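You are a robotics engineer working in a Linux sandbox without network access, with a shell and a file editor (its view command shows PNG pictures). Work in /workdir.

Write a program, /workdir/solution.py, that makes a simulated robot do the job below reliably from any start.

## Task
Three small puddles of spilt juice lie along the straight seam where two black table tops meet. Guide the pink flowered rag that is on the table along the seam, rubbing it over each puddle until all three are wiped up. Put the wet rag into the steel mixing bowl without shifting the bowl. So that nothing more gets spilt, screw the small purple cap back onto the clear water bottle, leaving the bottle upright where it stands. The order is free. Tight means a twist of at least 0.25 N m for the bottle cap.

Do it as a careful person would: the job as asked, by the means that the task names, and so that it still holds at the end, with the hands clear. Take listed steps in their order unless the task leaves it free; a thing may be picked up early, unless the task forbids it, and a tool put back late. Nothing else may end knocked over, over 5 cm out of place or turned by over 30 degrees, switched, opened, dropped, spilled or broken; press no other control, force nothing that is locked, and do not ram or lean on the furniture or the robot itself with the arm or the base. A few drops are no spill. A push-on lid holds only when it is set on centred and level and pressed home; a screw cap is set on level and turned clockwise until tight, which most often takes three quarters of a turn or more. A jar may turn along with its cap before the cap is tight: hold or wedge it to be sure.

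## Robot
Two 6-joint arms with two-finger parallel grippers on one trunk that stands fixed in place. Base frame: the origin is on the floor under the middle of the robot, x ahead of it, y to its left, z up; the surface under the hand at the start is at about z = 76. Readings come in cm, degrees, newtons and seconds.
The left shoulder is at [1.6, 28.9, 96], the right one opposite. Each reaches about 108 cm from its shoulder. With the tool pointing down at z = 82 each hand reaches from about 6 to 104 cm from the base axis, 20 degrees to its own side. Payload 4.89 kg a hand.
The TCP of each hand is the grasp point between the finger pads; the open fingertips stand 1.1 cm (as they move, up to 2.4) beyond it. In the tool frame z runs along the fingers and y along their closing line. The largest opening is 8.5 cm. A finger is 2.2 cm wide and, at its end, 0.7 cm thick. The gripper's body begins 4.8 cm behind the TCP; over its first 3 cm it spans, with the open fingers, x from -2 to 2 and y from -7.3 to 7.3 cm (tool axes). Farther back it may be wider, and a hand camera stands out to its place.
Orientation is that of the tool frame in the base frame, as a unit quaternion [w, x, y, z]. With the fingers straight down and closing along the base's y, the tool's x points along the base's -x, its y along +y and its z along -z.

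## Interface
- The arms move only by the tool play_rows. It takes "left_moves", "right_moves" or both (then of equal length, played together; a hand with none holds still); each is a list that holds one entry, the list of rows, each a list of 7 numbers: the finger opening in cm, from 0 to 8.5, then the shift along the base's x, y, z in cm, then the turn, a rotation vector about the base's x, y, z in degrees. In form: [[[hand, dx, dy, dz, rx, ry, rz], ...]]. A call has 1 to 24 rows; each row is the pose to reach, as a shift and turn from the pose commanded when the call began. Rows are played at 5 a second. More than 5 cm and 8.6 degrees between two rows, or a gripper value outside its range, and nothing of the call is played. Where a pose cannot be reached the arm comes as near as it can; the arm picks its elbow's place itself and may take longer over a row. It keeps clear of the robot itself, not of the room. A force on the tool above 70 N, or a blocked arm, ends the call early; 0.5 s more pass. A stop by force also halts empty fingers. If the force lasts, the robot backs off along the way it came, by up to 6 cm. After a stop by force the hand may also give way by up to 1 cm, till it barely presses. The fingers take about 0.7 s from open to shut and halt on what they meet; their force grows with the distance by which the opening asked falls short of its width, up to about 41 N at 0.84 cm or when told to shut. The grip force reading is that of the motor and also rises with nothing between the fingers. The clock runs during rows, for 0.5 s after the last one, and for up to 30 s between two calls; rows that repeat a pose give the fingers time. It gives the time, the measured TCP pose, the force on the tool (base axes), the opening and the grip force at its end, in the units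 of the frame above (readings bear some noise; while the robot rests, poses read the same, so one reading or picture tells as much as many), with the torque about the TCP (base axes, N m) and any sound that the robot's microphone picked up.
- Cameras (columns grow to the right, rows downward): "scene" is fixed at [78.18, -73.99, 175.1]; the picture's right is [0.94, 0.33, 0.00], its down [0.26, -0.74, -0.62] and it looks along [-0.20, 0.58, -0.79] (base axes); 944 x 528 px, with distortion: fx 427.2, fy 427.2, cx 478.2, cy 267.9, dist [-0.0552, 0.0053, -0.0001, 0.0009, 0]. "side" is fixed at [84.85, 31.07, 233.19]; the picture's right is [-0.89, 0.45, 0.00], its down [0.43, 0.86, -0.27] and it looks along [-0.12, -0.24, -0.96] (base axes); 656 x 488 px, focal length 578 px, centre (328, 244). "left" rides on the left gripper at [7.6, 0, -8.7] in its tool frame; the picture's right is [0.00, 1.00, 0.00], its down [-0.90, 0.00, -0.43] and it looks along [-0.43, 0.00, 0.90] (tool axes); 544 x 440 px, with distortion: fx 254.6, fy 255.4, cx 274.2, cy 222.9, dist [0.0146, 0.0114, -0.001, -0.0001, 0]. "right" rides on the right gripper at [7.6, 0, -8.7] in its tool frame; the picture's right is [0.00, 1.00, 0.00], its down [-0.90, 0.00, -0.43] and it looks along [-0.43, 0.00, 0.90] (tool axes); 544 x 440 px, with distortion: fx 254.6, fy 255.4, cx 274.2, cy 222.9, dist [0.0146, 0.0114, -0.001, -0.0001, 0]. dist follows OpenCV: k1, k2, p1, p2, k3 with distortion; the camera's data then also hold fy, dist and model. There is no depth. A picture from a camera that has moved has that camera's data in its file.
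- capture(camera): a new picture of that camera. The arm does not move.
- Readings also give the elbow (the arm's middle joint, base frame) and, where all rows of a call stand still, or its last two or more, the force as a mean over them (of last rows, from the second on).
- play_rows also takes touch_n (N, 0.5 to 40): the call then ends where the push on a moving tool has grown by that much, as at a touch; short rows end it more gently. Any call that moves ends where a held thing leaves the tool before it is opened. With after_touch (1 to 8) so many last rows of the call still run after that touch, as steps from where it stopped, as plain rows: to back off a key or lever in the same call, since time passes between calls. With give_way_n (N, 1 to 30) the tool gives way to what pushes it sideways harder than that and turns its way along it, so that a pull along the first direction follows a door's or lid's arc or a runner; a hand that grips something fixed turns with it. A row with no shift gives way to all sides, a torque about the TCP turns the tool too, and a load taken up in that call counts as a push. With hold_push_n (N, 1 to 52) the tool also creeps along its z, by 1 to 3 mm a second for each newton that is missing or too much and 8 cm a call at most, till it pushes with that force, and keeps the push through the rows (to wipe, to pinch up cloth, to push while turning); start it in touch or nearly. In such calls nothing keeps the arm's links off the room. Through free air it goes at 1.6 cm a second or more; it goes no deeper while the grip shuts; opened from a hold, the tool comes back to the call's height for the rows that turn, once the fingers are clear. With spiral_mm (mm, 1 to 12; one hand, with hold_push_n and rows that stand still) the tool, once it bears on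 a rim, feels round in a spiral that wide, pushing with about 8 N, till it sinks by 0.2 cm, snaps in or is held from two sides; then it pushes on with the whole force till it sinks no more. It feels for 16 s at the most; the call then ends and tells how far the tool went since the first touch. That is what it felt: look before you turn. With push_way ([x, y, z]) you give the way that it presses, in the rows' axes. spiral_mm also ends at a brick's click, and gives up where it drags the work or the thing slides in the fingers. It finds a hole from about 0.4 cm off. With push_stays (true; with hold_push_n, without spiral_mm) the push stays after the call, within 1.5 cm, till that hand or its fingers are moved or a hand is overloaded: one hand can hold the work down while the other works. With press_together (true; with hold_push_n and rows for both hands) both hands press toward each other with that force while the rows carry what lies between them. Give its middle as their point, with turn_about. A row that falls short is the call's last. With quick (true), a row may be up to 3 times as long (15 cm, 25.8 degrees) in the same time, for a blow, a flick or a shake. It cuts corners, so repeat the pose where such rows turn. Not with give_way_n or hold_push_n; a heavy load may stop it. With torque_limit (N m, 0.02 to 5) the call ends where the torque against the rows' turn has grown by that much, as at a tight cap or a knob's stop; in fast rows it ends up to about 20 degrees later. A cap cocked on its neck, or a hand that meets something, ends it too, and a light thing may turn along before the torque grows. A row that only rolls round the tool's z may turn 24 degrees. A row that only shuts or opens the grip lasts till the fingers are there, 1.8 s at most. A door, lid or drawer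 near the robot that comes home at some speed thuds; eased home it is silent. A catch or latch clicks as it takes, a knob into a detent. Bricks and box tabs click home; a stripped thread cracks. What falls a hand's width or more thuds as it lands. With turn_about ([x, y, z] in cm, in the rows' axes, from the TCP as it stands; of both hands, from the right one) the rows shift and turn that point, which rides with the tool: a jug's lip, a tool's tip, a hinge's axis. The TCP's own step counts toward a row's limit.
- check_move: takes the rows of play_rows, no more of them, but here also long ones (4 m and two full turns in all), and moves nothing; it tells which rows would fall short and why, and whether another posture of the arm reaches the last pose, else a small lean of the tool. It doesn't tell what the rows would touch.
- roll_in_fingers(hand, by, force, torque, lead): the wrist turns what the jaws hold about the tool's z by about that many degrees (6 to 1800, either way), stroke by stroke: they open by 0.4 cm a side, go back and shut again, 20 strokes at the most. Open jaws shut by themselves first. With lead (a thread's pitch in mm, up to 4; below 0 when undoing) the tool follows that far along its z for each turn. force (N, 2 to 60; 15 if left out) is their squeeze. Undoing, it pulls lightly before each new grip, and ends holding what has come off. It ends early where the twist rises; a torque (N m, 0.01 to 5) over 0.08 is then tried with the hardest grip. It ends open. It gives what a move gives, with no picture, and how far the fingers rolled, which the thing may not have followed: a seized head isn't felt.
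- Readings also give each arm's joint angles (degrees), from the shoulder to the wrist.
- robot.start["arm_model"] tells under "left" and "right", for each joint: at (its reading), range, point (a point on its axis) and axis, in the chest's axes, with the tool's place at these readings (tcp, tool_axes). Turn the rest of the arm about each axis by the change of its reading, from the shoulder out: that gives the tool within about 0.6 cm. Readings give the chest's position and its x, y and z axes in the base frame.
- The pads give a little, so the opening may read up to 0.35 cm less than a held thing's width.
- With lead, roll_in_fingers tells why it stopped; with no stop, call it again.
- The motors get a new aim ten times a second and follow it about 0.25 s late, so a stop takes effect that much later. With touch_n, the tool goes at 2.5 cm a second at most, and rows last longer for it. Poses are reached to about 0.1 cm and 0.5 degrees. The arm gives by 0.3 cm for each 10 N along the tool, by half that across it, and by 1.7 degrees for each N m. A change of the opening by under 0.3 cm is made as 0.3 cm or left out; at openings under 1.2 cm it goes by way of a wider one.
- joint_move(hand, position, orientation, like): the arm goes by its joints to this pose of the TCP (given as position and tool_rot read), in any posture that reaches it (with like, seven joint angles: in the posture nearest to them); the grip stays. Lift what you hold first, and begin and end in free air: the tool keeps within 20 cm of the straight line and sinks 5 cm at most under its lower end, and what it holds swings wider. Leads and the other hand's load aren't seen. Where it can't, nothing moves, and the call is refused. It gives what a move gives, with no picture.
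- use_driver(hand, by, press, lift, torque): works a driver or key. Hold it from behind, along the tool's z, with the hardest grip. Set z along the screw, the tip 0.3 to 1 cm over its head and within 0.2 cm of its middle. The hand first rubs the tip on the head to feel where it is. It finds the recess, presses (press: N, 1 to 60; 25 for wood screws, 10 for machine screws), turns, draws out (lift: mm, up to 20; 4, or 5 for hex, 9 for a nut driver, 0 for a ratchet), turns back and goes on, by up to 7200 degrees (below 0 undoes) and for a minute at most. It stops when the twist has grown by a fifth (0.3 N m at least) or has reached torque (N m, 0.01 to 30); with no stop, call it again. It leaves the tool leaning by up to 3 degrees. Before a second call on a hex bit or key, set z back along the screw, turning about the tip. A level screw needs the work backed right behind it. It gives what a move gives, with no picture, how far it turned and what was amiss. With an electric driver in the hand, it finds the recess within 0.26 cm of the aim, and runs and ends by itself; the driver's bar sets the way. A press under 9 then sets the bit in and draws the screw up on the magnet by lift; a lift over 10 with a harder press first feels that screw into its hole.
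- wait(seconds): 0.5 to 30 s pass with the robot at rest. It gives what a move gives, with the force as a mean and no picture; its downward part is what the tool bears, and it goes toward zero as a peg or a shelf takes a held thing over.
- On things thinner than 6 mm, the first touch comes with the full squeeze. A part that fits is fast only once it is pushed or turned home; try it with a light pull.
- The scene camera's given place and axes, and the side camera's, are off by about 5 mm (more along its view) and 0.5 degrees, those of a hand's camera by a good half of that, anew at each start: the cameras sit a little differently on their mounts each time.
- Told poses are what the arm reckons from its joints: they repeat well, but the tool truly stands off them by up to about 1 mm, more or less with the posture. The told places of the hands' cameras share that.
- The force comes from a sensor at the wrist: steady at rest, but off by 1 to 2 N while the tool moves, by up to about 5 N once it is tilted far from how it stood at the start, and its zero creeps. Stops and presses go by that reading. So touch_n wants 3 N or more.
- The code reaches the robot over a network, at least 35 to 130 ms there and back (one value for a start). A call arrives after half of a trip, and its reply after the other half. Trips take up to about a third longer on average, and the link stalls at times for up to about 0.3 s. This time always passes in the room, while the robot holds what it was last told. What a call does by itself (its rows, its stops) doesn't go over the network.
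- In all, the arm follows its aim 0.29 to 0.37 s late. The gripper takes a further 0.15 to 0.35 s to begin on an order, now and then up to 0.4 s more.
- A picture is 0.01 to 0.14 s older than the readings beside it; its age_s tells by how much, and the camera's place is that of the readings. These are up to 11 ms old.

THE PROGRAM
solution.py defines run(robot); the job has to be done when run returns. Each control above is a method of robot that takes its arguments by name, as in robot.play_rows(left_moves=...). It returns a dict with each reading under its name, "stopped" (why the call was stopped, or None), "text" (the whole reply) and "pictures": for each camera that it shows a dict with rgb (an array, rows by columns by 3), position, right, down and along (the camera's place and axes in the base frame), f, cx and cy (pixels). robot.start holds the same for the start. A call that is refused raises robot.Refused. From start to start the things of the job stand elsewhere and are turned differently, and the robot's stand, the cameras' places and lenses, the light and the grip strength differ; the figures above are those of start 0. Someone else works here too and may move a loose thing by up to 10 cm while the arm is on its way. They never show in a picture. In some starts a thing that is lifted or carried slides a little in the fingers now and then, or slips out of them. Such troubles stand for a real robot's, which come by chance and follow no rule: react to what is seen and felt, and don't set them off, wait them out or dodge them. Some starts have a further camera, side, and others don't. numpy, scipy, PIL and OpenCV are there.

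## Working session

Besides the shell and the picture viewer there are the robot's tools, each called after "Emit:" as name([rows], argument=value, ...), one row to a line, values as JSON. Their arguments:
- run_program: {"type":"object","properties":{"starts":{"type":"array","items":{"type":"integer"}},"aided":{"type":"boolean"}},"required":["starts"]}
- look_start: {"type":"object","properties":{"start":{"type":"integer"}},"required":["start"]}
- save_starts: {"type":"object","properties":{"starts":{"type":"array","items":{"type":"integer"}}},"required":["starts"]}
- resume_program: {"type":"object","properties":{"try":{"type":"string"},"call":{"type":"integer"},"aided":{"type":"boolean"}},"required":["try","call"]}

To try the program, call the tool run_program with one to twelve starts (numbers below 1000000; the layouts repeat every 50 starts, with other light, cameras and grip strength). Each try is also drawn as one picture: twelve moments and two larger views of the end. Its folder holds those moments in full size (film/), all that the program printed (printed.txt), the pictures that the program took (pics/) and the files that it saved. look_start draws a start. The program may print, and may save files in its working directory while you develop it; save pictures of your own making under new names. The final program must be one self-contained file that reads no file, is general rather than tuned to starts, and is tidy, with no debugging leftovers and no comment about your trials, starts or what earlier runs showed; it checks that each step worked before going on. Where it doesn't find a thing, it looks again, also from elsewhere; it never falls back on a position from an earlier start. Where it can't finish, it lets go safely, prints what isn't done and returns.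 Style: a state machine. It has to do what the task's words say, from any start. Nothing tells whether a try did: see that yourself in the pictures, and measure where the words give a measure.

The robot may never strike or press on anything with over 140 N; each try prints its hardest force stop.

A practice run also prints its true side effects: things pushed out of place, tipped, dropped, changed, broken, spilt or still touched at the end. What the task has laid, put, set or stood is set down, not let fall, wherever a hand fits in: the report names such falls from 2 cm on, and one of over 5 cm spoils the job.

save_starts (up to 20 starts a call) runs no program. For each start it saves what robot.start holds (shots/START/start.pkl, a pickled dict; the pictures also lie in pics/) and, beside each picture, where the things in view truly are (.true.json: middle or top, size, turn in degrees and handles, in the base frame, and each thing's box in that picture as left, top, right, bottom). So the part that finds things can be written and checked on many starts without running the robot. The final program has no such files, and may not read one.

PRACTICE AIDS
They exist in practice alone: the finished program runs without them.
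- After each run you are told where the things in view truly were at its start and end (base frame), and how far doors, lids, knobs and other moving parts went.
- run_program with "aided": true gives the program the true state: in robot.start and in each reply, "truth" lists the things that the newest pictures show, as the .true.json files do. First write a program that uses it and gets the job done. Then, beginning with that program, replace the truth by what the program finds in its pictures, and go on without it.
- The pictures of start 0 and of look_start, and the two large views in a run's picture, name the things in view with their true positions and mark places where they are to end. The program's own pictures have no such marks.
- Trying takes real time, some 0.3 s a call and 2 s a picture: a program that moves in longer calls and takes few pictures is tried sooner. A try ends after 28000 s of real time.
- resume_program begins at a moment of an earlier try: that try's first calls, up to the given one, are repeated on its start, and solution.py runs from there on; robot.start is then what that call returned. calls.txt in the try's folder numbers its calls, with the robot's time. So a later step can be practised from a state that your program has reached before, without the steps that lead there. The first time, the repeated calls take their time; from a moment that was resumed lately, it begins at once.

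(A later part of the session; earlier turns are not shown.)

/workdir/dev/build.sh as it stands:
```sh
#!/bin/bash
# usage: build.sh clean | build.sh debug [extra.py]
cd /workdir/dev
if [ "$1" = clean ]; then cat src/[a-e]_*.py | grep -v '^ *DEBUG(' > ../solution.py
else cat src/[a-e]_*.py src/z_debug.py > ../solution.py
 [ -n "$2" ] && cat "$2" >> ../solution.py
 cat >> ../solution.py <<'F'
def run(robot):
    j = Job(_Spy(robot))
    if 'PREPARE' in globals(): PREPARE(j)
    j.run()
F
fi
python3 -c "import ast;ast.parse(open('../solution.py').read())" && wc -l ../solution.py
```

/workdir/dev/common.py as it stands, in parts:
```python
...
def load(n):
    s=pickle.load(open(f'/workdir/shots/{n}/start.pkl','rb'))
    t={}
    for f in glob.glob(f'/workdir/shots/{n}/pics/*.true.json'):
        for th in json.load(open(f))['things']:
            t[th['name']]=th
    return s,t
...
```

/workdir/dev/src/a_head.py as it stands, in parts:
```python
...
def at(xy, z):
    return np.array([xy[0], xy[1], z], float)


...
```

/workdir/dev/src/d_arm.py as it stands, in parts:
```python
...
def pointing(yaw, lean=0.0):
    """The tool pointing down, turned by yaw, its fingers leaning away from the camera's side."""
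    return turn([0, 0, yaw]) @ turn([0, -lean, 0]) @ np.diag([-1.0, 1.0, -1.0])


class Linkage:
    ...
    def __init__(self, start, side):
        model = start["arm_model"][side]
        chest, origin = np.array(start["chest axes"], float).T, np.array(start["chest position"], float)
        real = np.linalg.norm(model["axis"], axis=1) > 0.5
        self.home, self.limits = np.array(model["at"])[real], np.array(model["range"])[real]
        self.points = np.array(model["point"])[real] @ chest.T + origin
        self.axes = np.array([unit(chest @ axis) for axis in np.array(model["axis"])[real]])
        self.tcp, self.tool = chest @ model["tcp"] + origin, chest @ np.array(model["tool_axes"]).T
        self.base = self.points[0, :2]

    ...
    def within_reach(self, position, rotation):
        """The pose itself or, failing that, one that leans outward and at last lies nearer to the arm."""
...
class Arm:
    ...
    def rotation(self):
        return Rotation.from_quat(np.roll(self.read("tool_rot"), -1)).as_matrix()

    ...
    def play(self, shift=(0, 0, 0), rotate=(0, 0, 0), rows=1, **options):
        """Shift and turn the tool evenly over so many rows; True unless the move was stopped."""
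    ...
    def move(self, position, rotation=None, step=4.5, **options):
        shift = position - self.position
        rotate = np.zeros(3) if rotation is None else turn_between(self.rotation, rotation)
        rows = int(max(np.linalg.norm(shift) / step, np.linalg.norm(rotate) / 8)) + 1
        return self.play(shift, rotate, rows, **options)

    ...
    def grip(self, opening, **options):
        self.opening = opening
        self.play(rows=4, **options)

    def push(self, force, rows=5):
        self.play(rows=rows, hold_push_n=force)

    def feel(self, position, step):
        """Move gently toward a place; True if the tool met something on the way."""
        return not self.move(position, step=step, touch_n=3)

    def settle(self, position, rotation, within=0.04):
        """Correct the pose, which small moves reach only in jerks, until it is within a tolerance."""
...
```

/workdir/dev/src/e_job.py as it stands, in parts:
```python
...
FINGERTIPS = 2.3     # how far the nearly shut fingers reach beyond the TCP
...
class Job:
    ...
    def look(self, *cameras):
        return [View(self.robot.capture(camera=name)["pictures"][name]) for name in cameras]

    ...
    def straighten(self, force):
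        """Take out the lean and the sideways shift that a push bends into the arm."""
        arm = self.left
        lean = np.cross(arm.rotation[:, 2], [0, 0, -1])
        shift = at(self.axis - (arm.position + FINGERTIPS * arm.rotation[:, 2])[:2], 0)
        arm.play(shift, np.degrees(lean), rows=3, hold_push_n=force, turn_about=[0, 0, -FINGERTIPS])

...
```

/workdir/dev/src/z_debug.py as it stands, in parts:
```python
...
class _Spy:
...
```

View /workdir/runs/012_start2/film.png

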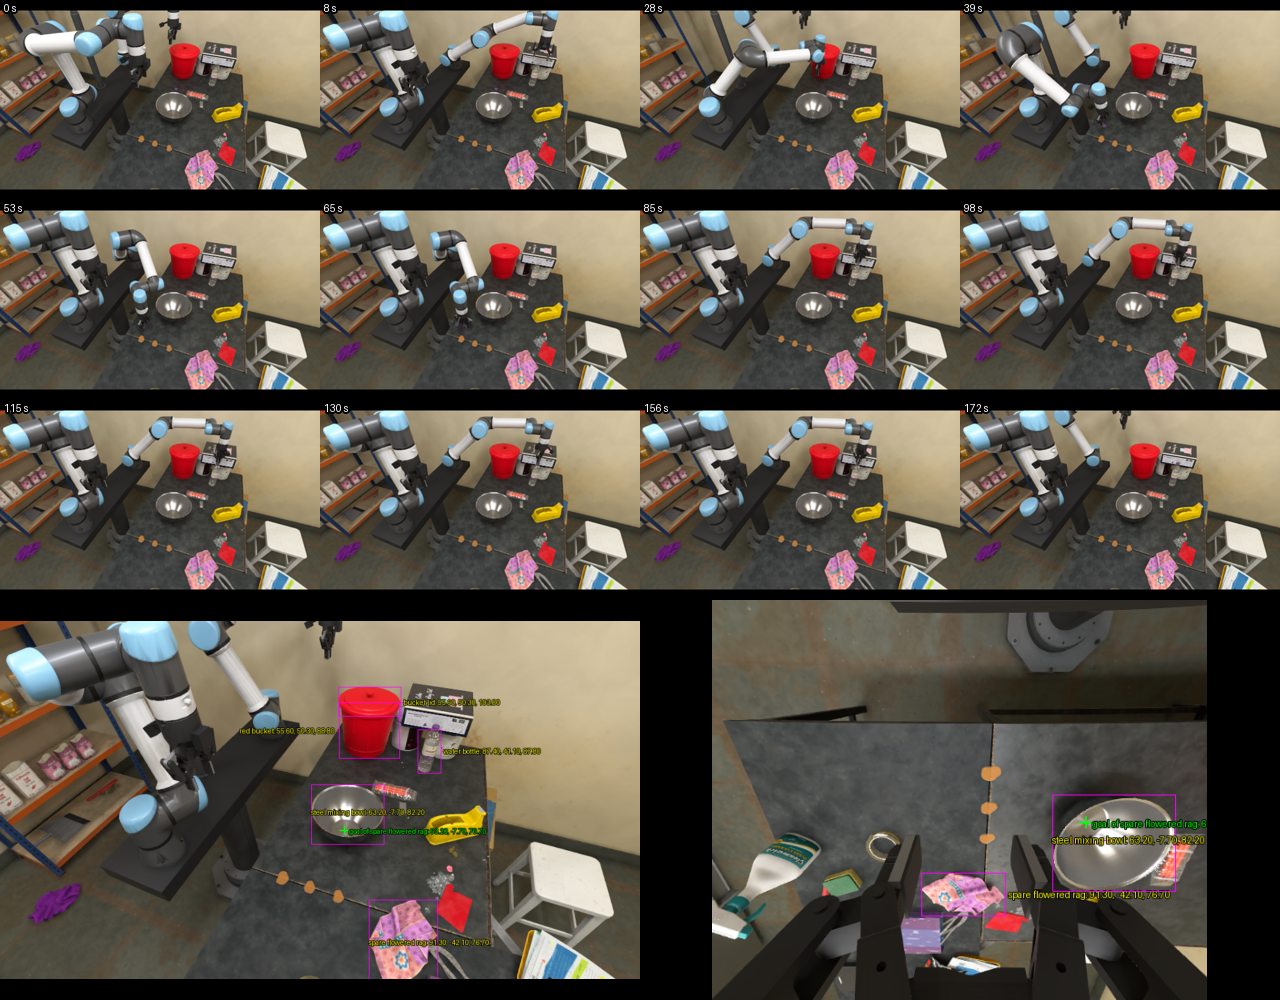

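```bash
cd /workdir/runs; grep -v capture 012_start8/log.txt | sed -n '/take_cap/,$p' | cut -c1-215 | sed 's/0\.0, /0,/g; s/STOP stopped in row/STOP/' | awk 'NR<3 || NR>14'
```

```text
===== take_cap
[28] 43.5 r 5x[5.2, 0,0,18.66, 0,0,0.0]  -> [50.98, -21.03, 103.03] yaw 0.0 lean [-0.2, 0.1] F [0.7, -1.0, -0.5] T [0.15, 0.11, 0.0] w 5.2 g 0.1 
===== aim_cap
[43] 69.6 l 6x[0,0,0,20.38, 0,0,0.0]  -> [50.88, -21.35, 102.96] yaw 90.0 lean [0.2, 0.1] F [-0.2, -0.9, -0.5] T [0.12, -0.04, 0.0] w 3.08 g 29.0 
[44] 74.7 l 22x[0,41.62, 63.35, 0.1, -0.08, -0.76, -0.0]  -> [92.55, 41.89, 103.14] yaw 89.9 lean [1.0, -0.0] F [0,-0.6, 0.1] T [0.08, 0,0.02] w 3.05 g 30.0 
[46] 77.4 l 9x[0,-0.16, 4.13, -0.08, 1.24, 0,-69.91]  -> [92.42, 46.07, 102.97] yaw 20.3 lean [0.9, -0.1] F [-0.6, -0.4, 0.1] T [0.05, -0.09, 0.01] w 3.05 g 30.0 
fit 20.0 [92.332 45.564] [270.765 266.564  56.143] [269.849 267.506  59.169]
[48] 79.4 l 6x[0,-0.03, -0.05, 0.09, -0.65, -0.05, 44.71]  -> [92.34, 45.99, 103.11] yaw 64.8 lean [1.0, 0.1] F [0.2, -1.1, 0.0] T [0.16, 0.04, -0.01] w 3.05 g 29.9 
fit 65.0 [92.441 45.893] [269.871 267.041  57.81 ] [269.849 267.506  59.169]
[50] 81.7 l 7x[0,0.05, 0.03, -0.05, -0.94, -0.05, 50.15]  -> [92.38, 46.05, 102.97] yaw 115.0 lean [1.0, 0.1] F [0.1, -0.7, -0.7] T [0.1, 0.01, 0.0] w 3.05 g 30.0 
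fit 115.0 [92.315 46.16 ] [269.791 266.894  58.086] [269.849 267.506  59.169]
[52] 83.7 l 6x[0,0.01, -0.03, 0.09, -0.78, -0.05, 44.99]  -> [92.42, 46.01, 103.15] yaw 159.8 lean [1.2, 0.3] F [0.3, -1.4, 0.0] T [0.19, 0.05, 0.0] w 3.05 g 29.9 
fit 160.0 [92.067 46.22 ] [270.026 267.195  57.905] [269.849 267.506  59.169]
bottle [92.076 45.863 -0.155 -0.34 ] [ 0.006  0.032  0.009 -0.033  0.004 -0.014 -0.02   0.015] [0.03 0.   2.39] 76.17
===== seat_cap
[54] 85.4 l 4x[0,-0.36, -0.12, -0.74, 0.07, 1.25, -29.83]  -> [92.03, 45.93, 102.36] yaw 130.2 lean [-0.1, -0.3] F [0.1, -0.9, -0.3] T [0.12, 0.04, 0.01] w 3.05 g 29.7 
[55] 86.3 l 1x[0,0.03, -0.04, 0.05, 0,0,0.0]  -> [92.09, 45.84, 102.44] yaw 130.3 lean [-0.1, -0.2] F [0.2, -0.3, -0.1] T [0.03, 0.04, 0.0] w 3.05 g 29.6 
[56] 87.3 l 1x[0,-0.03, 0.05, -0.03, 0,0,0.0]  -> [92.03, 45.91, 102.4] yaw 130.3 lean [-0.1, -0.2] F [0.4, -0.1, -0.3] T [0.02, 0.05, 0.01] w 3.05 g 29.7 
[57] 89.5 l 16x[0,0,0,-1.5, 0,0,0.0] {'touch_n': 3} -> [92.0, 45.9, 102.1] yaw 130.3 lean [-0.1, -0.2] F [0.2, -0.6, 0.5] T [0.08, 0.02, 0.03] w 3.05 g 29.4 STOP 8 (left hand): the forc
peck [ 0. -0.] [-0.061  0.006  0.04 ]
[58] 90.4 l 1x[0,0,0,0.35, 0,0,0.0]  -> [92.04, 45.9, 102.36] yaw 130.3 lean [-0.1, -0.2] F [0.5, -0.7, -0.8] T [0.09, 0.07, 0.0] w 3.05 g 30.0 
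[59] 91.3 l 1x[0,0.05, -0.01, 0.05, 0.21, -0.1, -0.31]  -> [92.08, 45.84, 102.51] yaw 129.8 lean [-0.1, -0.2] F [0,-0.3, -0.6] T [0.04, -0.01, 0.01] w 3.05 g 29.8 
[60] 92.2 l 1x[0,0.01, 0.05, -0.1, 0,0,0.0]  -> [92.15, 45.92, 102.35] yaw 129.8 lean [-0.1, -0.2] F [-0.5, -1.1, -0.3] T [0.15, -0.07, 0.01] w 3.05 g 29.5 
[61] 93.2 l 1x[0,-0.06, -0.03, 0.06, 0,0,0.0]  -> [92.02, 45.9, 102.4] yaw 129.8 lean [0,-0.3] F [0.4, -1.1, 0.6] T [0.17, 0.07, 0.01] w 3.05 g 30.0 
[62] 94.1 l 1x[0,0.07, -0.01, 0.01, 0,0,0.0]  -> [92.13, 45.93, 102.46] yaw 129.8 lean [-0.1, -0.2] F [-0.3, -0.9, 0.0] T [0.13, -0.03, -0.01] w 3.05 g 29.7 
[63] 95.1 l 1x[0,-0.04, -0.04, -0.05, 0,0,0.0]  -> [92.1, 45.86, 102.39] yaw 129.8 lean [-0.1, -0.2] F [-0.1, -1.6, 0.2] T [0.22, -0.01, 0.01] w 3.05 g 30.3 
[64] 96.7 l 16x[0,0,0,-1.5, 0,0,0.0] {'touch_n': 3} -> [92.11, 45.86, 102.1] yaw 129.8 lean [-0.1, -0.2] F [0.7, -0.5, 0.5] T [0.06, 0.1, 0.02] w 3.05 g 29.8 STOP 5 (left hand): the for
peck [ 0.03 -0.  ] [ 0.049 -0.035  0.04 ]
[65] 97.6 l 1x[0,0,0,0.35, 0,0,0.0]  -> [92.08, 45.87, 102.47] yaw 129.8 lean [0,-0.3] F [-0.4, -0.3, -0.2] T [0.03, -0.05, 0.0] w 3.05 g 30.1 
[66] 98.5 l 1x[0,-0,0.07, -0.06, 0.26, 0.01, 0.16]  -> [92.08, 45.9, 102.45] yaw 129.8 lean [-0.2, 0.5] F [-0.2, -0.7, -0.2] T [0.08, -0.01, 0.0] w 3.05 g 29.6 
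[67] 100.5 l 16x[0,0,0,-1.5, 0,0,0.0] {'touch_n': 3} -> [92.05, 45.89, 102.08] yaw 129.8 lean [-0.2, 0.5] F [-0.2, -0.5, 0.5] T [0.06, -0.05, 0.02] w 3.05 g 29.9 STOP 7 (left hand): the
peck [0.02 0.05] [-0.014  0.023  0.02 ]
[68] 101.4 l 1x[0,0,0,0.35, 0,0,0.0]  -> [92.04, 45.9, 102.37] yaw 129.8 lean [-0.2, 0.5] F [0.5, -1.2, -0.5] T [0.16, 0.07, 0.0] w 3.05 g 29.7 
[69] 102.3 l 1x[0,-0.01, -0.09, 0.04, -0.46, -0.17, 0.16]  -> [92.05, 45.91, 102.48] yaw 130.3 lean [-0,-0.4] F [-0.2, -0.6, -0.3] T [0.08, -0.02, 0.03] w 3.05 g 29.2 
[70] 103.2 l 1x[0,-0.02, -0.1, -0.07, 0,0,0.0]  -> [92.05, 45.74, 102.39] yaw 130.3 lean [-0.1, -0.2] F [-0.2, -0.8, -0.5] T [0.09, -0.01, 0.03] w 3.05 g 29.8 
[71] 104.2 l 1x[0,-0.02, 0.07, 0.02, 0,0,0.0]  -> [92.05, 45.74, 102.4] yaw 130.3 lean [-0.1, -0.2] F [-0.3, -0.9, -0.8] T [0.11, -0.03, 0.03] w 3.05 g 29.9 
[72] 105.1 l 1x[0,-0.02, 0.07, 0.01, 0,0,0.0]  -> [92.03, 45.88, 102.39] yaw 130.3 lean [0,-0.3] F [-0.2, -0.9, -0.4] T [0.13, -0.01, 0.01] w 3.05 g 29.4 
[73] 106.0 l 1x[0,-0,-0.07, 0.02, 0,0,0.0]  -> [91.99, 45.79, 102.48] yaw 130.3 lean [-0.1, -0.2] F [0.1, -0.7, -0.9] T [0.11, 0.04, 0.01] w 3.05 g 29.6 
[74] 107.0 l 1x[0,0.04, 0.02, -0.07, 0,0,0.0]  -> [91.98, 45.84, 102.36] yaw 130.3 lean [-0.1, -0.2] F [0.4, -0.5, -0.5] T [0.08, 0.07, 0.01] w 3.05 g 29.8 
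[75] 107.9 l 1x[0,0.05, -0.03, 0.05, 0,0,0.0]  -> [92.08, 45.8, 102.47] yaw 130.3 lean [0,-0.3] F [0.1, -1.1, -0.6] T [0.16, 0.05, -0.01] w 3.05 g 29.6 
[76] 108.8 l 1x[0,-0.05, 0.01, -0.06, 0,0,0.0]  -> [92.07, 45.79, 102.36] yaw 130.3 lean [-0.1, -0.2] F [-0.4, -1.3, -0.1] T [0.18, -0.04, 0.0] w 3.05 g 29.2 
[77] 110.7 l 16x[0,0,0,-1.5, 0,0,0.0] {'touch_n': 3} -> [92.02, 45.76, 102.11] yaw 130.3 lean [-0.1, -0.2] F [0.3, -0.8, 0.5] T [0.09, 0.04, 0.02] w 3.05 g 29.3 STOP 6 (left hand): the 
peck [-0.03 -0.08] [-0.041 -0.134  0.05 ]
[78] 111.6 l 1x[0,0,0,0.35, 0,0,0.0]  -> [92.03, 45.78, 102.41] yaw 130.3 lean [0,-0.3] F [0.1, -1.4, 1.0] T [0.17, 0.01, -0.02] w 3.05 g 30.4 
[79] 112.5 l 1x[0,0.09, 0.18, 0,0.26, 0.01, -0.31]  -> [92.16, 45.93, 102.41] yaw 129.8 lean [0.2, 0.2] F [0.1, -0.9, 0.9] T [0.12, 0.03, 0.0] w 3.05 g 29.9 
[80] 113.5 l 1x[0,-0.04, 0.03, 0,0,0,0.0]  -> [92.07, 46.0, 102.43] yaw 129.8 lean [0.3, 0.1] F [0.3, -0.7, 0.7] T [0.09, 0.06, -0.01] w 3.05 g 30.2 
[81] 114.4 l 1x[0,0.05, -0.04, -0.02, 0,0,0.0]  -> [92.15, 45.94, 102.38] yaw 129.8 lean [0.2, 0.2] F [0.2, -1.0, 0.4] T [0.14, 0.04, 0.0] w 3.05 g 30.3 
[82] 118.1 l 16x[0,0,0,-1.5, 0,0,0.0] {'touch_n': 3} -> [92.16, 45.98, 101.3] yaw 129.8 lean [0.3, 0.1] F [0.5, -0.9, 0.8] T [0.12, 0.02, 0.01] w 3.05 g 29.8 STOP 15 (left hand): the fo
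peck [0.06 0.07] [ 0.116  0.099 -0.76 ]
===== start_thread
[83] 120.4 l 8x[0,0,0,0,0,0,0.0] {'hold_push_n': 12} -> [92.08, 45.95, 101.31] yaw 129.8 lean [0.5, 0.2] F [0.6, -0.4, 11.5] T [0.06, -0.07, 0.02] w 3.05 g 29.7 
[84] 124.3 l 16x[0,0,0,0,0,0,-80.0] {'hold_push_n': 12, 'torque_limit': 0.15} -> [92.16, 45.94, 101.21] yaw 49.8 lean [0.5, -0.0] F [1.4, -0.5, 12.3] T [0.19, 0,0.03] w 3.05 g 30.2 
[85] 126.3 l 6x[0,0,0,0,0,0,0.0] {'hold_push_n': 1.5} -> [92.16, 46.01, 101.23] yaw 49.7 lean [0.2, -0.2] F [0.1, -0.7, 0.6] T [0.13, -0.08, -0.01] w 3.05 g 29.9 
[86] 128.0 l 4x[3.8, 0,0,0,0,0,0.0]  -> [92.16, 46.01, 101.23] yaw 49.7 lean [-0.2, 0.2] F [-0.1, -0.7, -0.1] T [0.1, -0.03, 0.01] w 3.75 g 0.2 
[87] 128.9 l 1x[3.8, 0.03, -0.05, 1.81, 0.05, -1.0, 0.0]  -> [92.2, 45.96, 102.99] yaw 49.7 lean [1.0, -0.2] F [-0.8, -1.3, 0.0] T [0.19, -0.09, 0.01] w 3.75 g 0.0 
===== run_down
[88] 130.8 l 4x[1.5, 0,0,0,0,0,0.0]  -> [92.19, 45.94, 102.98] yaw 49.7 lean [1.0, -0.2] F [-0.4, -1.6, -0.8] T [0.22, -0.05, 0.02] w 1.48 g 0.0 
[89] 134.3 l 14x[1.5, 0,0.02, -0.04, -0.81, 0.83, 110.3]  -> [92.17, 45.99, 102.95] yaw 160.1 lean [-0.2, 0.0] F [-0.3, -0.3, 0.0] T [0.04, -0.02, 0.01] w 1.48 g 0.2 
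[90] 136.2 l 11x[1.5, 0,0,-1.5, 0,0,0.0] {'touch_n': 3} -> [92.17, 45.97, 102.62] yaw 159.9 lean [-0.2, 0.0] F [0,-1.1, 0.8] T [0.15, 0.03, 0.02] w 1.48 g 0.0 STOP 6 (left hand): the fo
[91] 138.5 l 8x[1.5, 0,0,0,0,0,0.0] {'hold_push_n': 20} -> [92.12, 45.92, 102.57] yaw 159.9 lean [0.4, 0.2] F [-0.7, -0.2, 19.9] T [0.05, -0.07, 0.02] w 1.48 g 0.6 
[92] 139.8 l 3x[1.5, 0.06, 0.03, 0,-0.17, 0.38, 0.0] {'hold_push_n': 20, 'turn_about': [0, 0, -2.3]} -> [92.17, 45.94, 102.57] yaw 159.9 lean [-0,-0.1] F [-0.9, -0.7, 19.5] T [0.14, -0.11, 0.01] w 1.48 g 0.1 
[93] 142.3 l 7x[1.5, 0,0,0,0,0,-35.0] {'hold_push_n': 20, 'torque_limit': 0.1} -> [92.16, 45.95, 102.54] yaw 125.3 lean [-0.2, 0.2] F [0.9, -0.7, 19.1] T [0.1, -0.06, 0.04] w 1.48 g 0.9 
[94] 144.4 l 7x[1.5, 0,0,0,0,0,-35.0] {'hold_push_n': 20, 'torque_limit': 0.1} -> [92.18, 46.0, 102.48] yaw 90.2 lean [-0,0.5] F [1.7, -0.7, 18.5] T [-0.04, -0.04, 0.04] w 1.48 g 0.8 
[95] 146.6 l 7x[1.5, 0,0,0,0,0,-35.0] {'hold_push_n': 20, 'torque_limit': 0.1} -> [92.18, 45.96, 102.45] yaw 55.3 lean [0.6, 0.6] F [1.5, -1.9, 18.9] T [0.11, 0.06, 0.05] w 1.48 g 0.5 
[96] 148.7 l 7x[1.5, 0,0,0,0,0,-35.0] {'hold_push_n': 20, 'torque_limit': 0.1} -> [92.15, 45.95, 102.42] yaw 20.3 lean [0.7, 0.5] F [1.4, -1.9, 18.5] T [0.03, 0.12, 0.05] w 1.48 g 0.3 
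run down 219.56769776818047 0.04
[97] 151.0 l 8x[1.5, 0,0,0,0,0,0.0] {'hold_push_n': 2} -> [92.22, 45.92, 102.47] yaw 20.3 lean [0.3, 0.5] F [-0.1, -1.3, 2.1] T [0.08, -0.01, 0.02] w 1.48 g 0.1 
[98] 152.3 l 3x[1.5, 0,0,0.6, 0,0,0.0]  -> [92.25, 45.99, 103.02] yaw 20.3 lean [0.3, 0.5] F [-0.1, -0.4, 0.2] T [0.04, -0.01, -0.01] w 1.48 g 0.1 
===== run_down
[99] 153.8 l 4x[1.5, 0,0,0,0,0,0.0]  -> [92.24, 45.99, 103.03] yaw 20.3 lean [0.3, 0.5] F [-0.2, -0.5, 0.2] T [0.07, -0.03, -0.01] w 1.48 g 0.1 
[100] 158.2 l 18x[1.5, -0.05, -0.03, -0.21, -0.54, -0.51, 139.72]  -> [92.21, 45.92, 102.78] yaw 159.8 lean [-0.3, 0.1] F [0.4, -1.0, 0.5] T [0.14, 0.07, 0.03] w 1.48 g 0.0 
[101] 160.0 l 11x[1.5, 0,0,-1.5, 0,0,0.0] {'touch_n': 3} -> [92.21, 45.92, 102.45] yaw 159.7 lean [-0.2, 0.0] F [-0.1, -1.0, 1.5] T [0.15, -0.03, 0.03] w 1.48 g 0.1 STOP 6 (left hand): the
[102] 162.3 l 8x[1.5, 0,0,0,0,0,0.0] {'hold_push_n': 20} -> [92.15, 45.92, 102.42] yaw 159.7 lean [0.3, 0.2] F [0.4, -0.6, 18.9] T [0.07, 0.04, 0.02] w 1.48 g 0.4 
[103] 163.6 l 3x[1.5, 0.03, 0.03, 0,-0.19, 0.27, 0.0] {'hold_push_n': 20, 'turn_about': [0, 0, -2.3]} -> [92.13, 45.95, 102.42] yaw 159.7 lean [0.4, 0.1] F [0.7, -1.0, 20.5] T [0.05, 0.06, 0.02] w 1.48 g 0.1 
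[104] 165.8 l 7x[1.5, 0,0,0,0,0,-35.0] {'hold_push_n': 20, 'torque_limit': 0.1} -> [92.23, 46.0, 102.4] yaw 129.6 lean [0.3, 0.0] F [0.1, -1.3, 2.6] T [0.14, 0.01, 0.01] w 1.48 g 0.0 STOP stopped in r
run down 249.70021437693816 -0.019999999999999997
[105] 168.1 l 8x[1.5, 0,0,0,0,0,0.0] {'hold_push_n': 2} -> [92.21, 45.97, 102.4] yaw 129.6 lean [0.3, 0.0] F [0.3, -1.2, 2.5] T [0.15, 0.01, 0.02] w 1.48 g 0.1 
[106] 169.4 l 3x[1.5, 0,0,0.6, 0,0,0.0]  -> [92.21, 45.95, 102.94] yaw 129.6 lean [0.3, 0.0] F [0.6, -0.8, -0.1] T [0.12, 0.11, 0.0] w 1.48 g 0.0 
===== tighten
[107] 170.9 l 4x[1.5, 0,0,0,0,0,0.0]  -> [92.2, 45.95, 102.95] yaw 129.6 lean [0.3, 0.0] F [0.6, -0.5, -0.2] T [0.07, 0.1, 0.0] w 1.48 g 0.0 
[108] 172.2 l 3x[1.5, -0.01, 0.01, -0.15, 0.04, 0.25, -19.59]  -> [92.21, 45.96, 102.88] yaw 110.1 lean [0.3, -0.0] F [0.3, -1.0, 0.0] T [0.16, 0.05, -0.01] w 1.48 g 0.0 
[109] 174.1 l 11x[1.5, 0,0,-1.5, 0,0,0.0] {'touch_n': 3} -> [92.16, 45.96, 102.4] yaw 110.2 lean [0.3, -0.0] F [-0.4, -1.1, 1.1] T [0.16, -0.05, 0.01] w 1.48 g 0.2 STOP 6 (left hand): the 
[110] 176.4 l 8x[1.5, 0,0,0,0,0,0.0] {'hold_push_n': 15} -> [92.14, 45.99, 102.36] yaw 109.8 lean [0.3, 0.1] F [0.3, -0.8, 15.2] T [0.03, -0.03, 0.04] w 1.48 g 0.1 
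[111] 177.7 l 3x[1.5, 0.04, -0.03, 0,-0.06, 0.32, 0.0] {'hold_push_n': 15, 'turn_about': [0, 0, -2.3]} -> [92.16, 45.97, 102.36] yaw 109.7 lean [0.3, 0.1] F [0.2, -0.7, 15.7] T [0.05, 0.02, 0.03] w 1.48 g 0.0 
[112] 180.0 l 8x[1.5, 0,0,0,0,0,0.0] {'hold_push_n': 32} -> [92.17, 45.96, 102.34] yaw 109.7 lean [0.6, 0.1] F [-0.9, -1.3, 32.1] T [0.16, 0.02, 0.02] w 1.55 g 2.6 
[113] 181.5 l 3x[1.5, -0,-0,0,-0.11, 0.64, 0.0] {'hold_push_n': 32, 'turn_about': [0, 0, -2.3]} -> [92.16, 45.94, 102.31] yaw 109.7 lean [0.3, 0.2] F [0.7, -1.1, 32.2] T [0.15, 0.07, 0.01] w 1.55 g 2.0 
[114] 185.1 l 8x[1.5, 0,0,0,0,0,0.0] {'hold_push_n': 47} -> [92.14, 45.93, 102.33] yaw 109.8 lean [0.4, 0.4] F [0.6, -0.8, 47.2] T [0.07, 0.04, 0.0] w 1.4 g 10.3 
[115] 187.8 l 3x[1.5, 0.03, 0.02, 0,-0.4, 0.42, 0.0] {'hold_push_n': 47, 'turn_about': [0, 0, -2.3]} -> [92.19, 45.93, 102.23] yaw 110.0 lean [0.1, -0.1] F [-0.2, -0.8, 48.1] T [0.2, -0.07, 0.0] w 2.05 g 7.1 
[116] 189.7 l 3x[1.5, 0,0,0,0,0,-5.0] {'hold_push_n': 47} -> [92.16, 45.92, 102.31] yaw 105.3 lean [0,-0.0] F [0.8, -0.5, 47.4] T [0.16, -0.01, 0.05] w 0.93 g 13.8 
[117] 191.0 l 3x[1.5, 0,0,0,0,0,-5.0] {'hold_push_n': 47} -> [92.16, 45.94, 102.27] yaw 100.4 lean [-0.2, -0.0] F [0.8, -1.1, 46.6] T [0.16, -0.05, 0.25] w 1.48 g 4.6 
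[118] 192.3 l 3x[1.5, 0,0,0,0,0,-5.0] {'hold_push_n': 47} -> [92.18, 45.92, 102.27] yaw 95.6 lean [0.1, 0.2] F [0.4, -1.2, 46.2] T [0.09, -0.02, 0.32] w 1.45 g 4.3 
twists [0.06 0.26 0.33]
[119] 193.9 l 8x[1.5, 0,0,0,0,0,0.0] {'hold_push_n': 2} -> [92.24, 45.98, 102.38] yaw 95.1 lean [-0.9, 0.0] F [0.9, -1.4, 6.2] T [0.15, 0.02, 0.02] w 1.25 g 0.1  left hand out of reach, approached as 
[120] 195.1 l 3x[1.5, 0,0,0.6, 0,0,0.0]  -> [92.16, 45.96, 102.44] yaw 95.1 lean [-1.1, 0.1] F [-0.2, -1.4, 2.4] T [0.17, 0,-0.01] w 1.25 g 0.0 STOP 3 (left hand): the held thing left t
[121] 196.4 l 3x[1.5, 0,-10,1.0, 0,0,0.0]  -> [91.92, 37.08, 103.23] yaw 95.1 lean [-0.8, 0.3] F [0.2, -0.8, -0.7] T [0.09, 0.05, 0.01] w 1.52 g 0.1  left hand out of reach, approached as far as the arm 
[122] 200.1 l 13x[1.5, -53.93, 4.92, 20.77, -0.9, -0.39, -95.1]  -> [37.98, 41.97, 123.96] yaw -0.0 lean [-0.2, -0.1] F [0.5, -1.4, -0.7] T [0.2, 0.09, 0.01] w 1.52 g 0.2 
```

```bash
cd /workdir/dev; python3 - <<'E'
from common import *
s,t=load(8)
open('x_model.py','w').write("_MODEL="+repr(s['arm_model'])+"""
_init=_Spy.__init__
def _init2(s,r):
    _init(s,r); s.start={'arm_model':_MODEL,'pictures':{'scene':0},**r.start}
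    if not s.start['pictures']: s.start['pictures']={'scene':0}
_Spy.__init__=_init2
""")
s2,_=load(3);print(s['arm_model']['left']['at'],s2['arm_model']['left']['at'])
E
cat x_model.py > x_t.py; cat >> x_t.py <<'E'
def _run(self):
    arm=self.left; self.axis=np.array([92.18,45.95]); self.top=100.1
    for opening,forces in ((0,(20,34)),(0,(20,42)),(0,(20,36,50))):
        tool=pointing(130)
        arm.grip(opening)
        over=at(self.axis,self.top+FINGERTIPS+.45)
        arm.move(*arm.linkage.within_reach(over,tool));arm.settle(*arm.linkage.within_reach(over,tool),within=.06)
        arm.feel(arm.position-[0,0,1.5],step=.15)
        tot=0
        for f in forces:
            arm.push(f,rows=8)
            lean=np.degrees(np.cross(arm.rotation[:,2],[0,0,-1]));tot=tot+lean
            self.straighten(f)
        for i in range(5): arm.play(rotate=(0,0,-5),rows=3,hold_push_n=f)
        self.look('left')
        arm.play(rotate=-tot,rows=6,hold_push_n=3,turn_about=[0,0,-FINGERTIPS])
        for i in range(2): arm.move(*arm.linkage.within_reach(over,pointing(105)),step=.3)
        self.look('left')
Job.run=_run
E
./build.sh debug x_t.py; sed -n 104,108p ../runs/012_start8/calls.txt
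```

```text
[3.54, -6.24, 0.0, 94.65, 88.46, 89.98, 3.62] [14.57, 4.96, 0.0, 83.94, 88.82, 90.16, 14.56]
1066 ../solution.py
104 165.8 s play_rows
105 168.1 s play_rows
106 169.4 s play_rows
107 170.9 s play_rows
108 172.2 s play_rows
```

Emit:
resume_program(try="012_start8", call=106, aided=true)

```text
start 8: the program ran to its end; ended at 243 s after 53 calls; force stops 0; side effects: none; picture: runs/013_start8/film.png
truly, at the start (base frame, cm): spare flowered rag middle [96.3, -37.1, 76.7], its own corners [[97.7, -22.9, 76.1], [90.5, -37.9, 76.2], [94.2, -50.9, 76.2], [99.5, -35.6, 78.5]], 41% lying open; steel mixing bowl middle [64.7, 0.1, 82.2], turned 142.0 degrees; water bottle middle [92.2, 46.1, 87.8], turned 38.0 degrees; bucket lid middle [60.6, 55.3, 103.8], turned 90.0 degrees; bottle cap middle [62.0, 27.0, 76.7], turned 90.0 degrees; red bucket middle [60.6, 55.3, 88.8], turned 90.0 degrees
truly, at the end (base frame, cm): spare flowered rag middle [96.3, -37.1, 76.7], its own corners [[97.7, -22.9, 76.1], [90.5, -37.9, 76.2], [94.2, -50.9, 76.2], [99.5, -35.6, 78.5]], 41% lying open; steel mixing bowl middle [64.7, 0.1, 82.2], turned 142.0 degrees; water bottle middle [92.0, 45.6, 87.8], turned 16.0 degrees; bottle cap middle [92.0, 45.6, 99.2], turned -126.0 degrees; carton lid middle [91.9, 64.6, 103.3], turned to -0.0 degrees (shut 0.0, open 115.0); decorating set carton middle [91.9, 64.8, 98.5], turned 90.0 degrees; berry filling pail lid middle [80.3, 65.2, 93.6], turned 82.0 degrees; glaze pail middle [99.2, 64.5, 84.6], turned 32.0 degrees; berry filling pail middle [80.3, 65.2, 84.6], turned 82.0 degrees; bucket lid middle [60.6, 55.3, 103.8], turned 90.0 degrees; birthday candle pack middle [81.7, 25.8, 76.9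], turned 90.0 degrees; red bucket middle [60.6, 55.3, 88.8], turned 90.0 degrees; torn wrapper middle [87.1, 16.3, 76.0], its own corners [[89.1, 12.7, 76.0], [87.9, 20.4, 76.0], [85.1, 20.0, 76.1], [86.3, 12.3, 76.0]], 100% lying open; rear old tape scrap middle [99.5, 9.4, 79.0], turned 34.0 degrees
truly, parts that move: carton lid turns from 0 (shut) to 115 (open) degrees: -0 at the start, -0 to -0 on the way, -0 at the end
```

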